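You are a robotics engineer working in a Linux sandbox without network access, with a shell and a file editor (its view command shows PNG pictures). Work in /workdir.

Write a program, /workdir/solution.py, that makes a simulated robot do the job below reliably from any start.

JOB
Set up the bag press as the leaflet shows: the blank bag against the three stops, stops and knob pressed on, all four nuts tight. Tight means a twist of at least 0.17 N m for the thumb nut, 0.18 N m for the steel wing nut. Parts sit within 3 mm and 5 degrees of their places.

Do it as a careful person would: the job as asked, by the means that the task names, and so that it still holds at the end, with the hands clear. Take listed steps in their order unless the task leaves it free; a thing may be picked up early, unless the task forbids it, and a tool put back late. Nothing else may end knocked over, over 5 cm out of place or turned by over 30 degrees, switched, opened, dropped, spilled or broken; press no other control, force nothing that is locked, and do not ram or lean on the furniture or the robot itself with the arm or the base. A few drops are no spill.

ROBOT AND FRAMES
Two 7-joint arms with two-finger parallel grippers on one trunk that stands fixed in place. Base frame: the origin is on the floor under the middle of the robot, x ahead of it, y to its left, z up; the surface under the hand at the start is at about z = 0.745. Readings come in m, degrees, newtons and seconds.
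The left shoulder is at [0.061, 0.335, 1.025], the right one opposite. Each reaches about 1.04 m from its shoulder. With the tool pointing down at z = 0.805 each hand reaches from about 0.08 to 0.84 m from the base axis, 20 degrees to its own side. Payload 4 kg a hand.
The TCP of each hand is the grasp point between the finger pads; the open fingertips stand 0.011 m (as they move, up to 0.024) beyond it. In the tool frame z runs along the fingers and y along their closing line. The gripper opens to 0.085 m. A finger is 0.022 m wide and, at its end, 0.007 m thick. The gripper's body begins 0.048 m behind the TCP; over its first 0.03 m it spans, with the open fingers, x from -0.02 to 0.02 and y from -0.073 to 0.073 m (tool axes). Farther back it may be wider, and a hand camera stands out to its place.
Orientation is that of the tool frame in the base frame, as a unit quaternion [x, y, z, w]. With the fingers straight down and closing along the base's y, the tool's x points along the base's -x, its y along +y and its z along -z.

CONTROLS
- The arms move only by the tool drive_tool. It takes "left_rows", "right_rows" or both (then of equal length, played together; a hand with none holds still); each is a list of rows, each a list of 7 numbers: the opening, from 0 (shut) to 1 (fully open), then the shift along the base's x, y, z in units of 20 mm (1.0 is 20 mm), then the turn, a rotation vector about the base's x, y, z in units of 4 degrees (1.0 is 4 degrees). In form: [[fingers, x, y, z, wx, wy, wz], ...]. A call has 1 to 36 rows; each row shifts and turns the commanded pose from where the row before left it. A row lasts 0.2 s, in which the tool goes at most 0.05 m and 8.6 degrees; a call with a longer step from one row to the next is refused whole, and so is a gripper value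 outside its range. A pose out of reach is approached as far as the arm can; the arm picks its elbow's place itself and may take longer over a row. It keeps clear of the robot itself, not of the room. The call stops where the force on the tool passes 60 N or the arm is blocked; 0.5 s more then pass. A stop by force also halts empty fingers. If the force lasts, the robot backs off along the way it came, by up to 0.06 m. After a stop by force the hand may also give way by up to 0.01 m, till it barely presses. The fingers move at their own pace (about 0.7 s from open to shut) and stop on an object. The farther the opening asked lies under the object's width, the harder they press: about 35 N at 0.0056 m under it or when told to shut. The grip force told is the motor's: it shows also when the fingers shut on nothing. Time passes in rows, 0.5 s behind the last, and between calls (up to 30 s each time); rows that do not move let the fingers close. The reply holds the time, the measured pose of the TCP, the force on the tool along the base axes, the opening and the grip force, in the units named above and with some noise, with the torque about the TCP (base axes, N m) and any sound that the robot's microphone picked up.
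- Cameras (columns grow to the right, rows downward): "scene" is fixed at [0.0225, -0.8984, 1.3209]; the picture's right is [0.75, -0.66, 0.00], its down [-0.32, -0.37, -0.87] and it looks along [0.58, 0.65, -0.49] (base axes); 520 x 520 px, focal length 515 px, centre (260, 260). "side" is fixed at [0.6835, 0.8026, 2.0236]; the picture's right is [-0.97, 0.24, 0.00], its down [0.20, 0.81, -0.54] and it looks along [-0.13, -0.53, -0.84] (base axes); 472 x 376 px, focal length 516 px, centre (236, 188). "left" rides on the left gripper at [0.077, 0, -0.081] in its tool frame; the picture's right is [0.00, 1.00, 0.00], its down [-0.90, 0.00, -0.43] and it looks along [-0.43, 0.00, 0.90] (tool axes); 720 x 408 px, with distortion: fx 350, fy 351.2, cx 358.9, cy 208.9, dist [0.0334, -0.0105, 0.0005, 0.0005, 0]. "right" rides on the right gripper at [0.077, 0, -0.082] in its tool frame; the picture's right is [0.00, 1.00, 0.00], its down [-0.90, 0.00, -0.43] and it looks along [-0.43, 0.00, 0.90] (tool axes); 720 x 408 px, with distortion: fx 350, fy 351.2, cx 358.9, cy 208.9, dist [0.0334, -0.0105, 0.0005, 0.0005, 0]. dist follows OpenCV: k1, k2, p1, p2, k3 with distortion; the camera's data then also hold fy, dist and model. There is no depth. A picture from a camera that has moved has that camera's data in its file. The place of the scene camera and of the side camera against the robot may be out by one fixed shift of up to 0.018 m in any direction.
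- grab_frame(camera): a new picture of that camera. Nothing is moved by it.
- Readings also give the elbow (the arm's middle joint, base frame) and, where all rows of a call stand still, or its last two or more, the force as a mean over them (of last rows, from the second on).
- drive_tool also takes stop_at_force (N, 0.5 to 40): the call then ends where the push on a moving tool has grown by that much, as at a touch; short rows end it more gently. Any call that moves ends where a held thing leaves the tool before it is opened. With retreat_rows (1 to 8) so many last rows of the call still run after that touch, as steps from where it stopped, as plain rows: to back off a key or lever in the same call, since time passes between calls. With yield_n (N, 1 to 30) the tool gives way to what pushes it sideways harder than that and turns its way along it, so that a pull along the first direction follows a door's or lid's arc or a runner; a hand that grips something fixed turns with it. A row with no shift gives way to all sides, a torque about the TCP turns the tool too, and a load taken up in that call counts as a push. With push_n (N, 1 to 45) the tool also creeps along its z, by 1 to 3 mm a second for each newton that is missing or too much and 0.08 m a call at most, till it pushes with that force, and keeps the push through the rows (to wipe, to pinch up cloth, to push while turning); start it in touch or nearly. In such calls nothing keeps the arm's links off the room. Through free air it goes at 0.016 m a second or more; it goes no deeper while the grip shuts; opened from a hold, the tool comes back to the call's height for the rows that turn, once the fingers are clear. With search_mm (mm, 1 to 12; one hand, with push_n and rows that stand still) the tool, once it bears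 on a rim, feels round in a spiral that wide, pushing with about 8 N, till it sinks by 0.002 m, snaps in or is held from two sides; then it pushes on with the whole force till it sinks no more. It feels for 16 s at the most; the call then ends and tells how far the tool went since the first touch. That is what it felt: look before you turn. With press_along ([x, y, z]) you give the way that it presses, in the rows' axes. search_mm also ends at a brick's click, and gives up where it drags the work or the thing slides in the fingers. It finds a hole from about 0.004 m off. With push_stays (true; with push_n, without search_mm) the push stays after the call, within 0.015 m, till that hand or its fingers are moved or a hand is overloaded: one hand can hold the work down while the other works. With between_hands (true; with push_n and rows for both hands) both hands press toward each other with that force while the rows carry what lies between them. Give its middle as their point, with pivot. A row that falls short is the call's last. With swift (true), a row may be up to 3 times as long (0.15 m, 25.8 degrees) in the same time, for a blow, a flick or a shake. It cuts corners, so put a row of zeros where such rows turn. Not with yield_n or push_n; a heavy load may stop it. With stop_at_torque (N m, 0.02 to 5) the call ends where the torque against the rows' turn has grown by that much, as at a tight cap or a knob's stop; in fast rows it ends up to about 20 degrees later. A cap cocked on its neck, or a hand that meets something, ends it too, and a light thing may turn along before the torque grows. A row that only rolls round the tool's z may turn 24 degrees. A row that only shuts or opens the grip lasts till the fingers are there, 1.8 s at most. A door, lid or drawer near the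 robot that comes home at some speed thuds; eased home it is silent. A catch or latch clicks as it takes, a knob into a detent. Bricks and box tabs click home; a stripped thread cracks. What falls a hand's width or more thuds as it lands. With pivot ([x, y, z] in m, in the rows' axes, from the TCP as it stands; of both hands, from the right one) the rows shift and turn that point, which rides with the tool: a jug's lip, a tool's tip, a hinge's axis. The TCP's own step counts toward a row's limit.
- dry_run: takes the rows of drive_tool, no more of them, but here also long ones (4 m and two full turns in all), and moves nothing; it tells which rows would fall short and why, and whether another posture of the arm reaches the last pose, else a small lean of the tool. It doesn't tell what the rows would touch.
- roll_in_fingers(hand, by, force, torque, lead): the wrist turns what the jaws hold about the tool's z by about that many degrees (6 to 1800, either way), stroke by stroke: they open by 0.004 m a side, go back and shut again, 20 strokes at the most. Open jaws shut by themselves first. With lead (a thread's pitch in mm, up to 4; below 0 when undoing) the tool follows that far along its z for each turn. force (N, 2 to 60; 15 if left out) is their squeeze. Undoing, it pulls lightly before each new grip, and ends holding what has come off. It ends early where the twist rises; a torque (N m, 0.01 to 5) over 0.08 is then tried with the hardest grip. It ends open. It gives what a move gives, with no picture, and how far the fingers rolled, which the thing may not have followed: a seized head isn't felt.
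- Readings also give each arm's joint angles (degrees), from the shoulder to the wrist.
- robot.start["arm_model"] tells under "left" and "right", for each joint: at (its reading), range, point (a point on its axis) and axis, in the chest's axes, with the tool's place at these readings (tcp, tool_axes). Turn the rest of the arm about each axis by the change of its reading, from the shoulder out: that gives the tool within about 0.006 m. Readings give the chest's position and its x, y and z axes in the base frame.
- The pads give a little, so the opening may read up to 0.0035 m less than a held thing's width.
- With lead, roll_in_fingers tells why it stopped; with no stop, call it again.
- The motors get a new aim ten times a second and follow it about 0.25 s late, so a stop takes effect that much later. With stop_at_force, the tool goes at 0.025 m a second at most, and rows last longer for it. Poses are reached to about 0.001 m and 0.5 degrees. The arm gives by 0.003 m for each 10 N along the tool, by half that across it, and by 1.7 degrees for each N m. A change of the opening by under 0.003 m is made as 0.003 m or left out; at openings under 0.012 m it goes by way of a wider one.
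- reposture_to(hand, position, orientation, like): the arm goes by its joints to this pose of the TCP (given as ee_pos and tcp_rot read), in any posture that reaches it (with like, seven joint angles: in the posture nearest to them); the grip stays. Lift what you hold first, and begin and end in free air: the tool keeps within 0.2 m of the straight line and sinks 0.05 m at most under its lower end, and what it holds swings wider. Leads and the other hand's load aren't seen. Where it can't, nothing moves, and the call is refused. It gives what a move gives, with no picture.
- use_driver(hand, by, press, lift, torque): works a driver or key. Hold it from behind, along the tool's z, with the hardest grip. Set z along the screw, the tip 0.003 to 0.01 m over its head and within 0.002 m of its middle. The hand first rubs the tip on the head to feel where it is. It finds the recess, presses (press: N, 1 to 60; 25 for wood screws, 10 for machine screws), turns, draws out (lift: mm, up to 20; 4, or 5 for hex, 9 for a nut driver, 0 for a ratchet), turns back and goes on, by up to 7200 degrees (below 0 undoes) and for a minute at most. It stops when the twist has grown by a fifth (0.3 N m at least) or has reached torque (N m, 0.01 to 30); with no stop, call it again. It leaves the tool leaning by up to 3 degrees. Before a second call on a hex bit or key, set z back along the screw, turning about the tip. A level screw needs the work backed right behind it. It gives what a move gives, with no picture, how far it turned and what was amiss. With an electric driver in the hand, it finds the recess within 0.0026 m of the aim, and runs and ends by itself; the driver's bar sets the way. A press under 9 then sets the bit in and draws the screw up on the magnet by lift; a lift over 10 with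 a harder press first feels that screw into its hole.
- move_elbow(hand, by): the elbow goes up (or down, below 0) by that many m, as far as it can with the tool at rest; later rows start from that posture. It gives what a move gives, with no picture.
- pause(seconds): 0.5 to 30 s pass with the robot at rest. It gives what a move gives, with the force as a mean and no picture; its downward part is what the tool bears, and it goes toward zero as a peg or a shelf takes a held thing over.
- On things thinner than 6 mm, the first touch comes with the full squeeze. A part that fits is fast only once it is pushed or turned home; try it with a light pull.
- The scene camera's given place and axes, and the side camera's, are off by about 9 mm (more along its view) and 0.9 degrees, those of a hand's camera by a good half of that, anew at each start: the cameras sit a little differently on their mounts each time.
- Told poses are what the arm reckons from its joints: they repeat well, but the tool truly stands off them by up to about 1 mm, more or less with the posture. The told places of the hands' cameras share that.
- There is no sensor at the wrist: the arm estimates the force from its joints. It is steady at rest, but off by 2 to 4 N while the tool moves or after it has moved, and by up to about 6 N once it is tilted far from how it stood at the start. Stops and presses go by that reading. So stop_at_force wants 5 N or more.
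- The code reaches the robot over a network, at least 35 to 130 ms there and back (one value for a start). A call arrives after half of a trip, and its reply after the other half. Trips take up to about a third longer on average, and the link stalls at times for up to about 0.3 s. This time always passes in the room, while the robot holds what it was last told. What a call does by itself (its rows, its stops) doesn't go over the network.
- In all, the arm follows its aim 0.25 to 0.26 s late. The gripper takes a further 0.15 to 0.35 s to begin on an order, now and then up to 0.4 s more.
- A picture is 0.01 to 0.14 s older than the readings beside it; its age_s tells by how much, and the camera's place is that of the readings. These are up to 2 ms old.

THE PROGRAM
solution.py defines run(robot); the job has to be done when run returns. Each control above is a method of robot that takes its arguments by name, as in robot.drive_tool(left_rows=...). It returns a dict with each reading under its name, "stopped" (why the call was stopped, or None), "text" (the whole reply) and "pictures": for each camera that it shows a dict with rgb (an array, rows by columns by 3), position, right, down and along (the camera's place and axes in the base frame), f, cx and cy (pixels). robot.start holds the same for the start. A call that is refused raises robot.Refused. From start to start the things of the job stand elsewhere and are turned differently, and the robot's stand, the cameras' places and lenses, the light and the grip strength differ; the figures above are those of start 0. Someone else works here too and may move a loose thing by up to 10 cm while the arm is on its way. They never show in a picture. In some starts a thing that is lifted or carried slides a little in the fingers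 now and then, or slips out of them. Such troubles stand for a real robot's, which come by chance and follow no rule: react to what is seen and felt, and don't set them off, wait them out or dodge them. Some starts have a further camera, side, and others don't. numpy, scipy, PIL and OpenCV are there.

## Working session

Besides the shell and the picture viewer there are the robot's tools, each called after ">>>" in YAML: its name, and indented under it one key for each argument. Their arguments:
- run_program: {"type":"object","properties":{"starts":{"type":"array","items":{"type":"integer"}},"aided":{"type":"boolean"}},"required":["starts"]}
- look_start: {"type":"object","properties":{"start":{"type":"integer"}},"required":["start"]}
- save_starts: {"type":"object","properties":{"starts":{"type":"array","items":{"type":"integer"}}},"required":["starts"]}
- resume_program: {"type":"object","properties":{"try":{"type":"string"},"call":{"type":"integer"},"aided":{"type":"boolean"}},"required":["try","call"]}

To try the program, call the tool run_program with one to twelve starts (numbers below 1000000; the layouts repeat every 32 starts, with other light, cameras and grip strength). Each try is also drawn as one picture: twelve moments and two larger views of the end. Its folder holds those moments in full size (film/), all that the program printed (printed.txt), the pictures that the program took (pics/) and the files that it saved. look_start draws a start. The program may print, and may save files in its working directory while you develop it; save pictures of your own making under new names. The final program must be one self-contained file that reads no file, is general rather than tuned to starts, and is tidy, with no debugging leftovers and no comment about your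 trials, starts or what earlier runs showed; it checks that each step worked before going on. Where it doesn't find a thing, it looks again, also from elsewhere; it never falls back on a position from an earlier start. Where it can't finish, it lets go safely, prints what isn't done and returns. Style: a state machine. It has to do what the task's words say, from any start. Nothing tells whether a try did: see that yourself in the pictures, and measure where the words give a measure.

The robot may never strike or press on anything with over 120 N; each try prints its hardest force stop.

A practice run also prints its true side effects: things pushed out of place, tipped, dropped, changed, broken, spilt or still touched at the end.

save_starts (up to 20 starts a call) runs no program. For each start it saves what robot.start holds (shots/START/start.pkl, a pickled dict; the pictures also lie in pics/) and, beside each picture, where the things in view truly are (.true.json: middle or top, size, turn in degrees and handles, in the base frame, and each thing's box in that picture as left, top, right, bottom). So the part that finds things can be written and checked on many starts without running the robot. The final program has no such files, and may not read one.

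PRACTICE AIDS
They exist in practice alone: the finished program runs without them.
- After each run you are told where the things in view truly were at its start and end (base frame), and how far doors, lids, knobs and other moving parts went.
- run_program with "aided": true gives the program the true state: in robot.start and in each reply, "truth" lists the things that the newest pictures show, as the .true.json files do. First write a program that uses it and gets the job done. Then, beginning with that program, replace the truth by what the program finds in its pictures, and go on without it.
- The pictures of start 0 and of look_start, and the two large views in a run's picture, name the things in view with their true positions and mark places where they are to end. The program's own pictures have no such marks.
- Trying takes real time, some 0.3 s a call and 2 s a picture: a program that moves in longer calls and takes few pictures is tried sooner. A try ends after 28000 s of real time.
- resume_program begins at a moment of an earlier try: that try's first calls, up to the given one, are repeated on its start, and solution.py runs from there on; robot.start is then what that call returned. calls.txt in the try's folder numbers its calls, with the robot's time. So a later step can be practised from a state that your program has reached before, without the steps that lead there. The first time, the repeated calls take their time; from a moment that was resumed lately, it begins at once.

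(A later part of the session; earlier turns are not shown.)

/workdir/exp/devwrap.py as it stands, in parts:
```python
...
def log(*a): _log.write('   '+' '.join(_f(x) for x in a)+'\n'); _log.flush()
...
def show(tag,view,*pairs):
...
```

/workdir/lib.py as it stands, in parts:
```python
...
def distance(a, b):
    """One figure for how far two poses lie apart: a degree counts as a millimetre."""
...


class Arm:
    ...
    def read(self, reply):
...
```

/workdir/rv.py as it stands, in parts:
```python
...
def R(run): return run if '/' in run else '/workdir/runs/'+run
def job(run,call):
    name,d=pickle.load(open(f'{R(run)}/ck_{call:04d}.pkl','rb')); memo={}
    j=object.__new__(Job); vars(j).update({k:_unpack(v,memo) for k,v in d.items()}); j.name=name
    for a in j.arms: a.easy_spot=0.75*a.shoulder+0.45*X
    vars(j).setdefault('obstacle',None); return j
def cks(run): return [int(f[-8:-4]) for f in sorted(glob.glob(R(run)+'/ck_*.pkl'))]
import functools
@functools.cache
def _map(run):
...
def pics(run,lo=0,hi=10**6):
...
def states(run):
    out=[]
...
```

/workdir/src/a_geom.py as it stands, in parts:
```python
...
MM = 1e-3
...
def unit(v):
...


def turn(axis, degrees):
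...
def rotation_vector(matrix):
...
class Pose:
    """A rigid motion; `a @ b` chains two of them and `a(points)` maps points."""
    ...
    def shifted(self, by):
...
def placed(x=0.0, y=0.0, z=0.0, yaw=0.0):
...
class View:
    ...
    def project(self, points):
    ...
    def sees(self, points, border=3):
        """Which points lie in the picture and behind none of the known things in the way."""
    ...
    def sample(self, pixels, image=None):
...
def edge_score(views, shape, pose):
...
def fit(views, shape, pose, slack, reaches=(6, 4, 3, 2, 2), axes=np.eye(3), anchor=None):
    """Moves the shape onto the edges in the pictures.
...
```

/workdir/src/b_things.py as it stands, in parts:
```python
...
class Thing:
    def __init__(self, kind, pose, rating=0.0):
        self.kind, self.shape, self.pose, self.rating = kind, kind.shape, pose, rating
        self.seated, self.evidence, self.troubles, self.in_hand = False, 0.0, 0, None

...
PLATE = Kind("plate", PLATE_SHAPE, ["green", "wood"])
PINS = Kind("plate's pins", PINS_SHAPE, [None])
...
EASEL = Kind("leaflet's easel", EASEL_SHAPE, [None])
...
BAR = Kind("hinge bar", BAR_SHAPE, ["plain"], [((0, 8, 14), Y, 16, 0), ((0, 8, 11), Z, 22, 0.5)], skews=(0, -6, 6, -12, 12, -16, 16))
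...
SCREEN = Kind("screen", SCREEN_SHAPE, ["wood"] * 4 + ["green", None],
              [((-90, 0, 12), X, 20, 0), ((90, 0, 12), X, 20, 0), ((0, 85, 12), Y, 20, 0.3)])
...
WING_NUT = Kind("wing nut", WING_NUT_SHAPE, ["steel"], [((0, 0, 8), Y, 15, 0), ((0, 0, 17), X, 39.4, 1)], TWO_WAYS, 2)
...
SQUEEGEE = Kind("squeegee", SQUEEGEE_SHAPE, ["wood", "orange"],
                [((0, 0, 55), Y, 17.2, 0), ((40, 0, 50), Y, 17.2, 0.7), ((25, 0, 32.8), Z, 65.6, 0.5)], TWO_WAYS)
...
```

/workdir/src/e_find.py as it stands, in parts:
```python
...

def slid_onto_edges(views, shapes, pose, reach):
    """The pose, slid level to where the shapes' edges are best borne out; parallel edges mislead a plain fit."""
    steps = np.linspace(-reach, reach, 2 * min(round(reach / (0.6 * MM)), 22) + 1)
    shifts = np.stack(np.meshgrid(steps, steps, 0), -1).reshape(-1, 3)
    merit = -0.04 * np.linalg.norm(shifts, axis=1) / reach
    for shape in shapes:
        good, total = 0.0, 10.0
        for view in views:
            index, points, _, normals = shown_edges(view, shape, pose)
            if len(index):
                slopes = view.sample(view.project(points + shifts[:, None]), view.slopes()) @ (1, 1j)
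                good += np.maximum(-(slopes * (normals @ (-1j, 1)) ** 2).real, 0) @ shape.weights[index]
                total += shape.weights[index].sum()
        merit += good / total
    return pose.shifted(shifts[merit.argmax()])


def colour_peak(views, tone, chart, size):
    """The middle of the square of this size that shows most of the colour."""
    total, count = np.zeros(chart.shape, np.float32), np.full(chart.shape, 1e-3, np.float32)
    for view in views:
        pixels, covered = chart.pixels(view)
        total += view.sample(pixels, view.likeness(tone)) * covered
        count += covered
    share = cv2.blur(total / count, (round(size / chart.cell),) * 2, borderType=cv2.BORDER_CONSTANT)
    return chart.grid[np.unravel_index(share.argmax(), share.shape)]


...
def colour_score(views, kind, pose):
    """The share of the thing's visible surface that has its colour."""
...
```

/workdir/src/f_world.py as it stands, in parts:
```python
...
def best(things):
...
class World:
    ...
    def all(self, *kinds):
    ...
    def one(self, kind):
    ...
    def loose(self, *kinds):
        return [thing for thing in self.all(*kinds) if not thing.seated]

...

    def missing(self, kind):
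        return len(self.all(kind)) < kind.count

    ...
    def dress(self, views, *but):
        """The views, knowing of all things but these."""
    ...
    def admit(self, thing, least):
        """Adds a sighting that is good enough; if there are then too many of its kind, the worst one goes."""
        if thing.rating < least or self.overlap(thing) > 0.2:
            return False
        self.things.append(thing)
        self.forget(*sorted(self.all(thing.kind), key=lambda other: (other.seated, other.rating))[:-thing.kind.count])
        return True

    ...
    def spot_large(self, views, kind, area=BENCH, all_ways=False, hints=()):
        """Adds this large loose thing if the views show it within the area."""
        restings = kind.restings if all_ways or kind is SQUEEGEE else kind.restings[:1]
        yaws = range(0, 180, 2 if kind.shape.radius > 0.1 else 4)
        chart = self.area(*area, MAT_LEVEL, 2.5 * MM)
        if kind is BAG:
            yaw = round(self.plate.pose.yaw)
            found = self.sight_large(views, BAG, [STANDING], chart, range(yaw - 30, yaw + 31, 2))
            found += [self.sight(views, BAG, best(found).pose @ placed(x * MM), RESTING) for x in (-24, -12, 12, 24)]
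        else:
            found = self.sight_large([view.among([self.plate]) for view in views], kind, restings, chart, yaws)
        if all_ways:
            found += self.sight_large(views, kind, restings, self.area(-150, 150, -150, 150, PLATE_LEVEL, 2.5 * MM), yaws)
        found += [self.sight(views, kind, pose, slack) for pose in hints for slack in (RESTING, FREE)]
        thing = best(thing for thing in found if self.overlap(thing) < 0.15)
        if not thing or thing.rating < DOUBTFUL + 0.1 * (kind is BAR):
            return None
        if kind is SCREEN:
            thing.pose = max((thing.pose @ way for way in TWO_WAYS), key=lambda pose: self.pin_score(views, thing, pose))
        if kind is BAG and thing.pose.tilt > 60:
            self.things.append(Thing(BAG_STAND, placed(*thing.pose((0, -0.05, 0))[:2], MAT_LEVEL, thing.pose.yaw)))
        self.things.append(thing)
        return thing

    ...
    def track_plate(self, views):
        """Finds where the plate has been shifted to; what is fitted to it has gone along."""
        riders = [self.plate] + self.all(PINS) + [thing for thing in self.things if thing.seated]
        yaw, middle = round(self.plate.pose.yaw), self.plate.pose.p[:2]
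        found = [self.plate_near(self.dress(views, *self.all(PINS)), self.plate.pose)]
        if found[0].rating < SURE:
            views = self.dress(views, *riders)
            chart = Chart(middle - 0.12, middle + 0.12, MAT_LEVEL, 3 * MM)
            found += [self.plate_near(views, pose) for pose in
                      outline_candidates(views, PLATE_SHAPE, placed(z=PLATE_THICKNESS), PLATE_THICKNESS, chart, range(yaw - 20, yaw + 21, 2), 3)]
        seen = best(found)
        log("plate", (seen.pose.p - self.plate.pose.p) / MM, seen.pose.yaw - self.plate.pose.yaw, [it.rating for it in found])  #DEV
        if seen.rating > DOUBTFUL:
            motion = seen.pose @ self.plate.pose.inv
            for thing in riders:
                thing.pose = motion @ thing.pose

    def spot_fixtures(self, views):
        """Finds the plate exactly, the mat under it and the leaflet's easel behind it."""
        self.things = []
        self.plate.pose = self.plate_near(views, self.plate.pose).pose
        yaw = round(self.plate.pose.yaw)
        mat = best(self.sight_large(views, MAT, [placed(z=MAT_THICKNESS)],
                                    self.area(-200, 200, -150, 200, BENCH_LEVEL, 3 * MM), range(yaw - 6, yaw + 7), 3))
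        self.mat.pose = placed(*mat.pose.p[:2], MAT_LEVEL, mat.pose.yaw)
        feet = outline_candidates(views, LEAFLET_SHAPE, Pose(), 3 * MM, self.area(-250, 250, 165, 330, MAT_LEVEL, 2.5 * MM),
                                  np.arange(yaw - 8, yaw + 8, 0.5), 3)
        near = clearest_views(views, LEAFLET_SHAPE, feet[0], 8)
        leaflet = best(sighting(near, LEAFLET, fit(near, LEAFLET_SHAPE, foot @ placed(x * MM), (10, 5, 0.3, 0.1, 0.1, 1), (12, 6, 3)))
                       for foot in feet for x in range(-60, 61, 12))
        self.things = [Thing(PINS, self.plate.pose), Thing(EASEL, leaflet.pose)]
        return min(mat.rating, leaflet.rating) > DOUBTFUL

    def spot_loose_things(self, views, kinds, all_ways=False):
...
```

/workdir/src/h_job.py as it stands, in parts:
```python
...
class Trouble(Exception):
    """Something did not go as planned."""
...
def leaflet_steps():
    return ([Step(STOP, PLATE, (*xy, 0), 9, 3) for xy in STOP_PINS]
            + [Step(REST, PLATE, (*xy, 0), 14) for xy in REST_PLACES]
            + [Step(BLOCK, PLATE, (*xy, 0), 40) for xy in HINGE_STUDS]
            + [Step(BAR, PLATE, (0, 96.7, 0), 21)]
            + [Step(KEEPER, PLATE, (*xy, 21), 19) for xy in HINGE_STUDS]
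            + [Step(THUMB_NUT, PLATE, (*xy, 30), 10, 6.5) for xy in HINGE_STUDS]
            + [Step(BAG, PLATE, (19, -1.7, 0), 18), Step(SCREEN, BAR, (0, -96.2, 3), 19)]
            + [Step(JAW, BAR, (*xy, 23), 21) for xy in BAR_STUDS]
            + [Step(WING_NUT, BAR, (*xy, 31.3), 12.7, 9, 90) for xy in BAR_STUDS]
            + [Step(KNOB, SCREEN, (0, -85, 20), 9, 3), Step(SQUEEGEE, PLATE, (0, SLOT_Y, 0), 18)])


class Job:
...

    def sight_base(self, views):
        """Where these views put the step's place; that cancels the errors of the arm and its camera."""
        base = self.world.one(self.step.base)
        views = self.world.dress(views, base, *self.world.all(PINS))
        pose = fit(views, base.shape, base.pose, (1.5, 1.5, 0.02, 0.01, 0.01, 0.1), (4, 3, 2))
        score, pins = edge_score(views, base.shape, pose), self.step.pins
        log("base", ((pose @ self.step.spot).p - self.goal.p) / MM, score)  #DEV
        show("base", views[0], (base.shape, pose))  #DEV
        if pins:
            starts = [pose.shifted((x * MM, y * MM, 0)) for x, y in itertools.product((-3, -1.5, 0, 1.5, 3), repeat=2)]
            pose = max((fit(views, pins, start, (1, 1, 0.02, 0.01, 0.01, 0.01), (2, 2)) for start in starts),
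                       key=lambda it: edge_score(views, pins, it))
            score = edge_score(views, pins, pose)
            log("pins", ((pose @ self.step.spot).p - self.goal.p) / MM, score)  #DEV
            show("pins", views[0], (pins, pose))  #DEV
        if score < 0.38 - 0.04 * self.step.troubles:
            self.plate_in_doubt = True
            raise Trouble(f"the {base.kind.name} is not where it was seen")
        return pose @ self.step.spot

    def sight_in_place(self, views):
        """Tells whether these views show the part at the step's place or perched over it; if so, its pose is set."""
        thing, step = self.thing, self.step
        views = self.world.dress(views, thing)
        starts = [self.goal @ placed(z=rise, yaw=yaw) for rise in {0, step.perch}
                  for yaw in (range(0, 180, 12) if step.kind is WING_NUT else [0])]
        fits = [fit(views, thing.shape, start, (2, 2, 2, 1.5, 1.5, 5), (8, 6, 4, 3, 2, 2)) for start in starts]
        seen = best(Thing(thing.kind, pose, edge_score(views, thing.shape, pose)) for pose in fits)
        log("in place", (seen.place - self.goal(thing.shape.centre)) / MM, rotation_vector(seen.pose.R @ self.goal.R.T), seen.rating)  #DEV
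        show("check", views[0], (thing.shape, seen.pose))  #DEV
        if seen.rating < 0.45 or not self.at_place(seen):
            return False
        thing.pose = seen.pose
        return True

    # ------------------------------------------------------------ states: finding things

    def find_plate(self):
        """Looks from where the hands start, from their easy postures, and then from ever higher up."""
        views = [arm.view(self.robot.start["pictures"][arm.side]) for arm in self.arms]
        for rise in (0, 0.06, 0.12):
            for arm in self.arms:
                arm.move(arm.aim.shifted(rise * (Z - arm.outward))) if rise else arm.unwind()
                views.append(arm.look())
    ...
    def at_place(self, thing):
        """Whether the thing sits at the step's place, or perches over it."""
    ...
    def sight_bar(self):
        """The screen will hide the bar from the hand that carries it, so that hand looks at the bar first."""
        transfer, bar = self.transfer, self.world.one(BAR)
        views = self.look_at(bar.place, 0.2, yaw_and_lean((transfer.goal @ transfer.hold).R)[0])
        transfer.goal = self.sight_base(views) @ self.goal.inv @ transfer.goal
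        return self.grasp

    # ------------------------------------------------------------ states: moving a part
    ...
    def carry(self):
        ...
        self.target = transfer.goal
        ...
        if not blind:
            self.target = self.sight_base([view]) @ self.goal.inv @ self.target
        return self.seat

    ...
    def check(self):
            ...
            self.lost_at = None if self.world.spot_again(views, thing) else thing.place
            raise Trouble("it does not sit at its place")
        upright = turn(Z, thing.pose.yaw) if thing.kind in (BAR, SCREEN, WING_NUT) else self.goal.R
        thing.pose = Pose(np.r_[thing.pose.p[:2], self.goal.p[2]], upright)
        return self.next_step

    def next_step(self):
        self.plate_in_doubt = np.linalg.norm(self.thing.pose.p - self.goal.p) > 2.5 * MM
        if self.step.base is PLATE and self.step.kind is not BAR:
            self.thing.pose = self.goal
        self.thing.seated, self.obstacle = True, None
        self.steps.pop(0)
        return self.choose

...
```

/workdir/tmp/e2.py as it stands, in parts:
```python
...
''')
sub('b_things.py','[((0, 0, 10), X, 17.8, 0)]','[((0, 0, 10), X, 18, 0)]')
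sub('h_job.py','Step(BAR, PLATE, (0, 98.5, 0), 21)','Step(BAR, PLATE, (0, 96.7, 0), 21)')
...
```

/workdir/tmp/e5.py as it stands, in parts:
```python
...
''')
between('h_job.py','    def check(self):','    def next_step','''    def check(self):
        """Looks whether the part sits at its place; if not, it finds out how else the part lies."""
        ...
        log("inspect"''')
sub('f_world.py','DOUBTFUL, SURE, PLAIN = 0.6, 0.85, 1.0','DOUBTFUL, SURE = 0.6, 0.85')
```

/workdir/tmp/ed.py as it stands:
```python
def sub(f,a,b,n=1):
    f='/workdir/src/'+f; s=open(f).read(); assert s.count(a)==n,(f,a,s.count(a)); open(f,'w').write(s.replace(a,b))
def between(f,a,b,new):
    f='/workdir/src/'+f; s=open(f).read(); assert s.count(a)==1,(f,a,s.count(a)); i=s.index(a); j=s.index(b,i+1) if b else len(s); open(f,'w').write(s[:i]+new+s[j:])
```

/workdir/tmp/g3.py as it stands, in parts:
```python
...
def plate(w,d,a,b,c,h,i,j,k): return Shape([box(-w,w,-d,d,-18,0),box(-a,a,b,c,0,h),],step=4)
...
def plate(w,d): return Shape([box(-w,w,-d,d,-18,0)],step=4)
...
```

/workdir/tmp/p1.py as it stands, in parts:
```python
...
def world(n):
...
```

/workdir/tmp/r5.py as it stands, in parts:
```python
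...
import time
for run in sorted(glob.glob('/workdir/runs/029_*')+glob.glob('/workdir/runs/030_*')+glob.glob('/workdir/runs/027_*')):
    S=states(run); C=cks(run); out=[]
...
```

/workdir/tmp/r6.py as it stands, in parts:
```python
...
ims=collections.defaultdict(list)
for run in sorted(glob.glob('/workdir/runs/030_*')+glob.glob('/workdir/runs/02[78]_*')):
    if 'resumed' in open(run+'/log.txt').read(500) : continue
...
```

View /workdir/tmp/a.png

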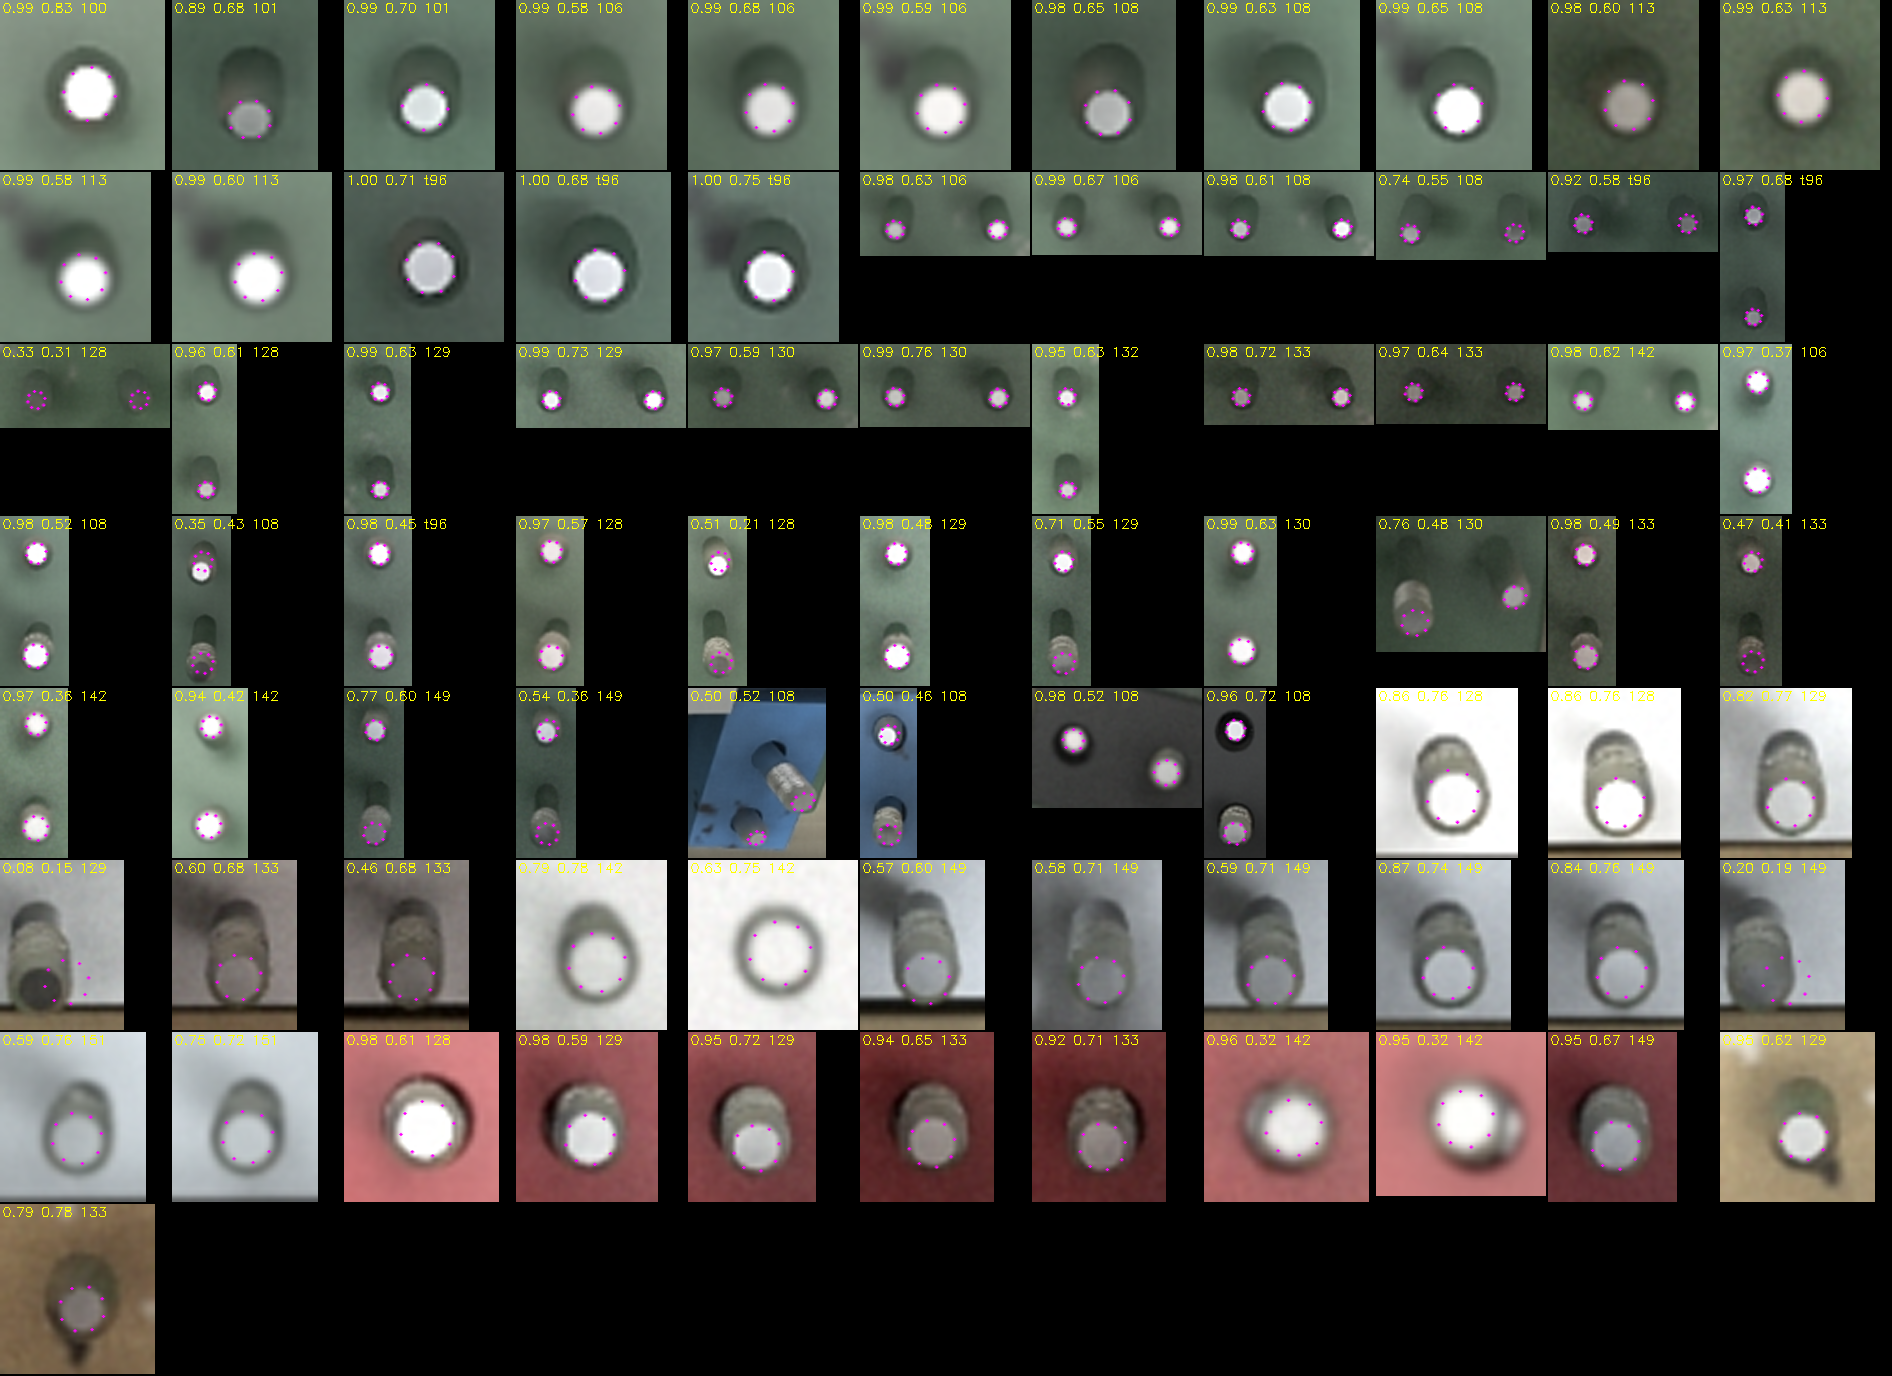

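```bash
cd /workdir && cat > tmp/e1.py <<'E'
from ed import *
sub('e_find.py','''    steps = np.linspace(-reach, reach, 2 * min(round(reach / (0.6 * MM)), 22) + 1)
    shifts = np.stack(np.meshgrid(steps, steps, 0), -1).reshape(-1, 3)
''','''    shifts = level_shifts(reach, max(0.6 * MM, reach / 22))
''')
sub('e_find.py','def slid_onto_edges(','''def level_shifts(reach, step):
    steps = np.linspace(-reach, reach, 2 * round(reach / step) + 1)
    return np.stack(np.meshgrid(steps, steps, 0), -1).reshape(-1, 3)


def slid_onto_edges(''')
sub('e_find.py','def colour_peak(','''def centred_on_pins(views, pins, pose):
    """The pose, slid onto these pins, and how well they show: by their tops if those shine, else by their outlines."""
    shifts, shines = level_shifts(2.4 * MM, 0.15 * MM), []
    for view, piece in itertools.product(views, pins.pieces):
        rim = piece[piece[:, 2] == piece[:, 2].max()]
        if view.sees(pose(rim)).all():
            rings = [pose(rim + by * unit(rim - rim.mean(0))) + shifts[:, None] for by in (-0.3 * MM, 0.8 * MM)]
            inner, outer = (np.log(view.sample(view.project(ring)).mean(2) + 20) for ring in rings)
            shines.append(np.tanh((inner - outer) / 0.25).mean(1))
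    shine = np.mean(shines or [[0]], 0)
    if shine.max() > 0.7:
        return pose.shifted(shifts[shine.argmax()]), shine.max()
    fits = [fit(views, pins, pose.shifted(shift), (1, 1, 0.02, 0.01, 0.01, 0.01), (2, 2)) for shift in level_shifts(1.5 * MM, 1.5 * MM)]
    return max(((pose, edge_score(views, pins, pose)) for pose in fits), key=lambda pair: pair[1])


def colour_peak(''')
between('h_job.py','    def sight_base(self','    # ------------------------------------------------------------ states: finding','''    def sight_base(self, views):
        """Puts the step's base where these views show it; that cancels the errors of the arm and its camera."""
        base, pins = self.world.one(self.step.base), self.step.pins
        views = self.world.dress(views, base, *self.world.all(PINS))
        pose = slid_onto_edges(views, [base.shape, pins] if pins else [base.shape], base.pose, 8 * MM)
        if pins:
            pose, score = centred_on_pins(views, pins, pose)
        else:
            pose = fit(views, base.shape, pose, (1.5, 1.5, 0.02, 0.01, 0.01, 0.1), (3, 2, 2))
            score = edge_score(views, base.shape, pose)
        log("base", ((pose @ self.step.spot).p - self.goal.p) / MM, score)  #DEV
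        show("base", views[0], (pins or base.shape, pose))  #DEV
        if score < 0.4 - 0.04 * self.step.troubles:
            self.plate_in_doubt = True
            raise Trouble(f"the {base.kind.name} is not where it was seen")
        self.plate_in_doubt |= distance(pose, base.pose) > 4 * MM
        motion = pose @ base.pose.inv
        self.world.shift(base, motion)
        return motion

    def sight_in_place(self, views):
        """Tells whether these views show the part at the step's place or perched over it; if so, its pose is set."""
        thing, step = self.thing, self.step
        views = self.world.dress(views, thing)
        starts = [slid_onto_edges(views, [thing.shape], self.goal @ placed(z=rise, yaw=yaw), 4 * MM)
                  for rise in {0, step.perch} for yaw in (range(0, 180, 10) if step.kind is WING_NUT else [0])]
        fits = [fit(views, thing.shape, start, (2, 2, 2, 1.5, 1.5, 5), (6, 4, 3, 2, 2)) for start in starts]
        seen = best(Thing(thing.kind, pose, edge_score(views, thing.shape, pose)) for pose in fits)
        log("in place", (seen.place - self.goal(thing.shape.centre)) / MM, rotation_vector(seen.pose.R @ self.goal.R.T), seen.rating, colour_score(views, thing.kind, seen.pose))  #DEV
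        show("check", views[0], (thing.shape, seen.pose))  #DEV
        if seen.rating < 0.45 or colour_score(views, thing.kind, seen.pose) < 0.3 or not self.at_place(seen):
            return False
        thing.pose = seen.pose
        return True

''')
sub('h_job.py','transfer.goal = self.sight_base(views) @ self.goal.inv @ transfer.goal','transfer.goal = self.sight_base(views) @ transfer.goal')
sub('h_job.py','self.target = self.sight_base([view]) @ self.goal.inv @ self.target','self.target = self.sight_base([view]) @ self.target')
sub('h_job.py','''            goal = self.sight_base(views)
''','''            self.sight_base(views)
            goal = self.goal
''')
sub('h_job.py','''            raise Trouble("it does not sit at its place")
        upright = turn(Z, thing.pose.yaw) if thing.kind in (BAR, SCREEN, WING_NUT) else self.goal.R
        thing.pose = Pose(np.r_[thing.pose.p[:2], self.goal.p[2]], upright)
        return self.next_step
''','''            self.plate_in_doubt = True
            raise Trouble("it does not sit at its place")
        return self.next_step
''')
sub('h_job.py','''        self.plate_in_doubt = np.linalg.norm(self.thing.pose.p - self.goal.p) > 2.5 * MM
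        if self.step.base is PLATE and self.step.kind is not BAR:
            self.thing.pose = self.goal
        self.thing.seated, self.obstacle = True, None
''','''        thing, goal = self.thing, self.goal
        self.plate_in_doubt |= np.linalg.norm((thing.pose.p - goal.p)[:2]) > 3 * MM
        thing.pose = placed(*goal.p, thing.pose.yaw if thing.kind is WING_NUT else goal.yaw)
        thing.base, self.obstacle = self.world.one(self.step.base), None
''')
sub('b_things.py','self.seated, self.evidence, self.troubles, self.in_hand = False, 0.0, 0, None','''self.base = self.in_hand = None
        self.evidence, self.troubles = 0.0, 0''')
sub('f_world.py','if not thing.seated]','if not thing.base]')
sub('f_world.py','key=lambda other: (other.seated, other.rating)','key=lambda other: (bool(other.base), other.rating)')
sub('f_world.py','''    def missing(self, kind):''','''    def riders(self, base):
        """The base with all that is fitted to it."""
        return [base] + [rider for thing in self.things if thing.base is base for rider in self.riders(thing)]

    def shift(self, base, motion):
        for thing in self.riders(base):
            thing.pose = motion @ thing.pose

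    def missing(self, kind):''')
sub('f_world.py','''        riders = [self.plate] + self.all(PINS) + [thing for thing in self.things if thing.seated]
''','')
sub('f_world.py','views = self.dress(views, *riders)','views = self.dress(views, *self.riders(self.plate))')
sub('f_world.py','''            motion = seen.pose @ self.plate.pose.inv
            for thing in riders:
                thing.pose = motion @ thing.pose
''','''            self.shift(self.plate, seen.pose @ self.plate.pose.inv)
''')
sub('f_world.py','''Thing(EASEL, leaflet.pose)]
''','''Thing(EASEL, leaflet.pose)]
        self.things[0].base = self.plate
''')
sub('f_world.py','restings = kind.restings if all_ways or kind is SQUEEGEE else','restings = kind.restings if kind is SQUEEGEE or all_ways and kind is not SCREEN else')
sub('h_job.py','(0, 96.7, 0), 21','(0, 94.7, 0), 21')
sub('h_job.py','(0, -96.2, 3), 19','(0, -95.3, 3), 19')
E
(cd tmp && python3 e1.py) && python3 build.py >/dev/null; grep -n seated src/*.py exp/*.py rv.py
python3 - <<'E'
s=open('/workdir/rv.py').read()
s=s.replace("    vars(j).setdefault('obstacle',None); return j","""    vars(j).setdefault('obstacle',None)
    for t in memo.values():
        if isinstance(t,Thing) and 'base' not in vars(t): t.base=j.world.plate if t.seated or t.kind is PINS else None
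    return j""")
open('/workdir/rv.py','w').write(s)
E
cat > tmp/r7.py <<'E'
from rv import *
import collections
D=collections.defaultdict(list)
for run in sorted(glob.glob('/workdir/runs/030_*')+glob.glob('/workdir/runs/027_*')):
    S=states(run); C=cks(run)
    for i,(st,kind,n) in enumerate(S[:-1]):
        if st=='check' and n in C:
            j=job(run,n); V=[view(j,run,*p,0.085) for p in pics(run,n,S[i+1][2])]
            if len(V)<2: continue
            ok=j.sight_in_place(V); W=j.world.dress(V,j.thing); t=j.thing
            if not ok or S[i+1][0]=='recover': print(run[-12:],n,kind,'now',ok,'was',S[i+1][0]!='recover')
            if ok: D[kind].append((edge_score(W,t.shape,t.pose),colour_score(W,t.kind,t.pose)))
for k,v in D.items(): print(k,len(v),np.min(v,0),np.median(v,0))
E
./py tmp/r7.py
```

```text
exp/p1.py:10:    t.pose=a.pose@t.in_hand; t.seated=True; h.save('s59_nut')
exp/p2.py:12:    t.pose=a.pose@t.in_hand; t.seated=True; h.save('s59_nut')
exp/p4.py:11:    t.pose=a.pose@t.in_hand; t.seated=True; h.save('s59_nut2'); tell(h,a); ref=a.pose
027_start108 245 keeper now False was True
027_start113 121 stop now False was False
030_start129 446 knob now False was True
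030_start142 200 screen now False was False
030_start142 226 screen now False was False
030_start142 547 wing nut now False was False
030_start149 206 jaw now False was False
030_start149 249 jaw now False was False
030_start149 271 jaw now False was False
030_start149 318 jaw now False was True
stop 14 [0.67 0.93] [0.79 0.95]
rest 21 [0.7  0.66] [0.8  0.71]
hinge block 18 [0.68 0.97] [0.76 0.98]
hinge bar 8 [0.66 0.67] [0.81 0.83]
keeper 1 [0.79 0.37] [0.79 0.37]
thumb nut 2 [0.79 0.92] [0.82 0.92]
screen 7 [0.72 0.32] [0.76 0.36]
jaw 11 [0.67 0.86] [0.8 0.9]
wing nut 6 [0.64 0.56] [0.74 0.65]
squeegee 2 [0.59 0.84] [0.6  0.84]
knob 1 [0.7  0.31] [0.7  0.31]
```

```bash
cd /workdir; wc -l src/*.py; cat tmp/conf.json; ls
```

```text
   416 src/a_geom.py
   111 src/b_shapes.py
   141 src/b_things.py
   167 src/c_arm.py
   125 src/d_calib.py
   197 src/e_find.py
   337 src/f_world.py
   391 src/g_plan.py
   657 src/h_job.py
  2542 total
{"real":2600,"troubles":5,"only":["rest","hinge block","hinge bar","screen","jaw","wing nut","knob","squeegee"]}
__pycache__
build.py
conf.sh
dev.py
exp
harness.py
lg.py
lib.py
meas.py
mon.py
pics
py
runs
rv.py
shots
solution.py
src
start0
sv.py
tmp
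tr.sh
tv.py
x.sh
```

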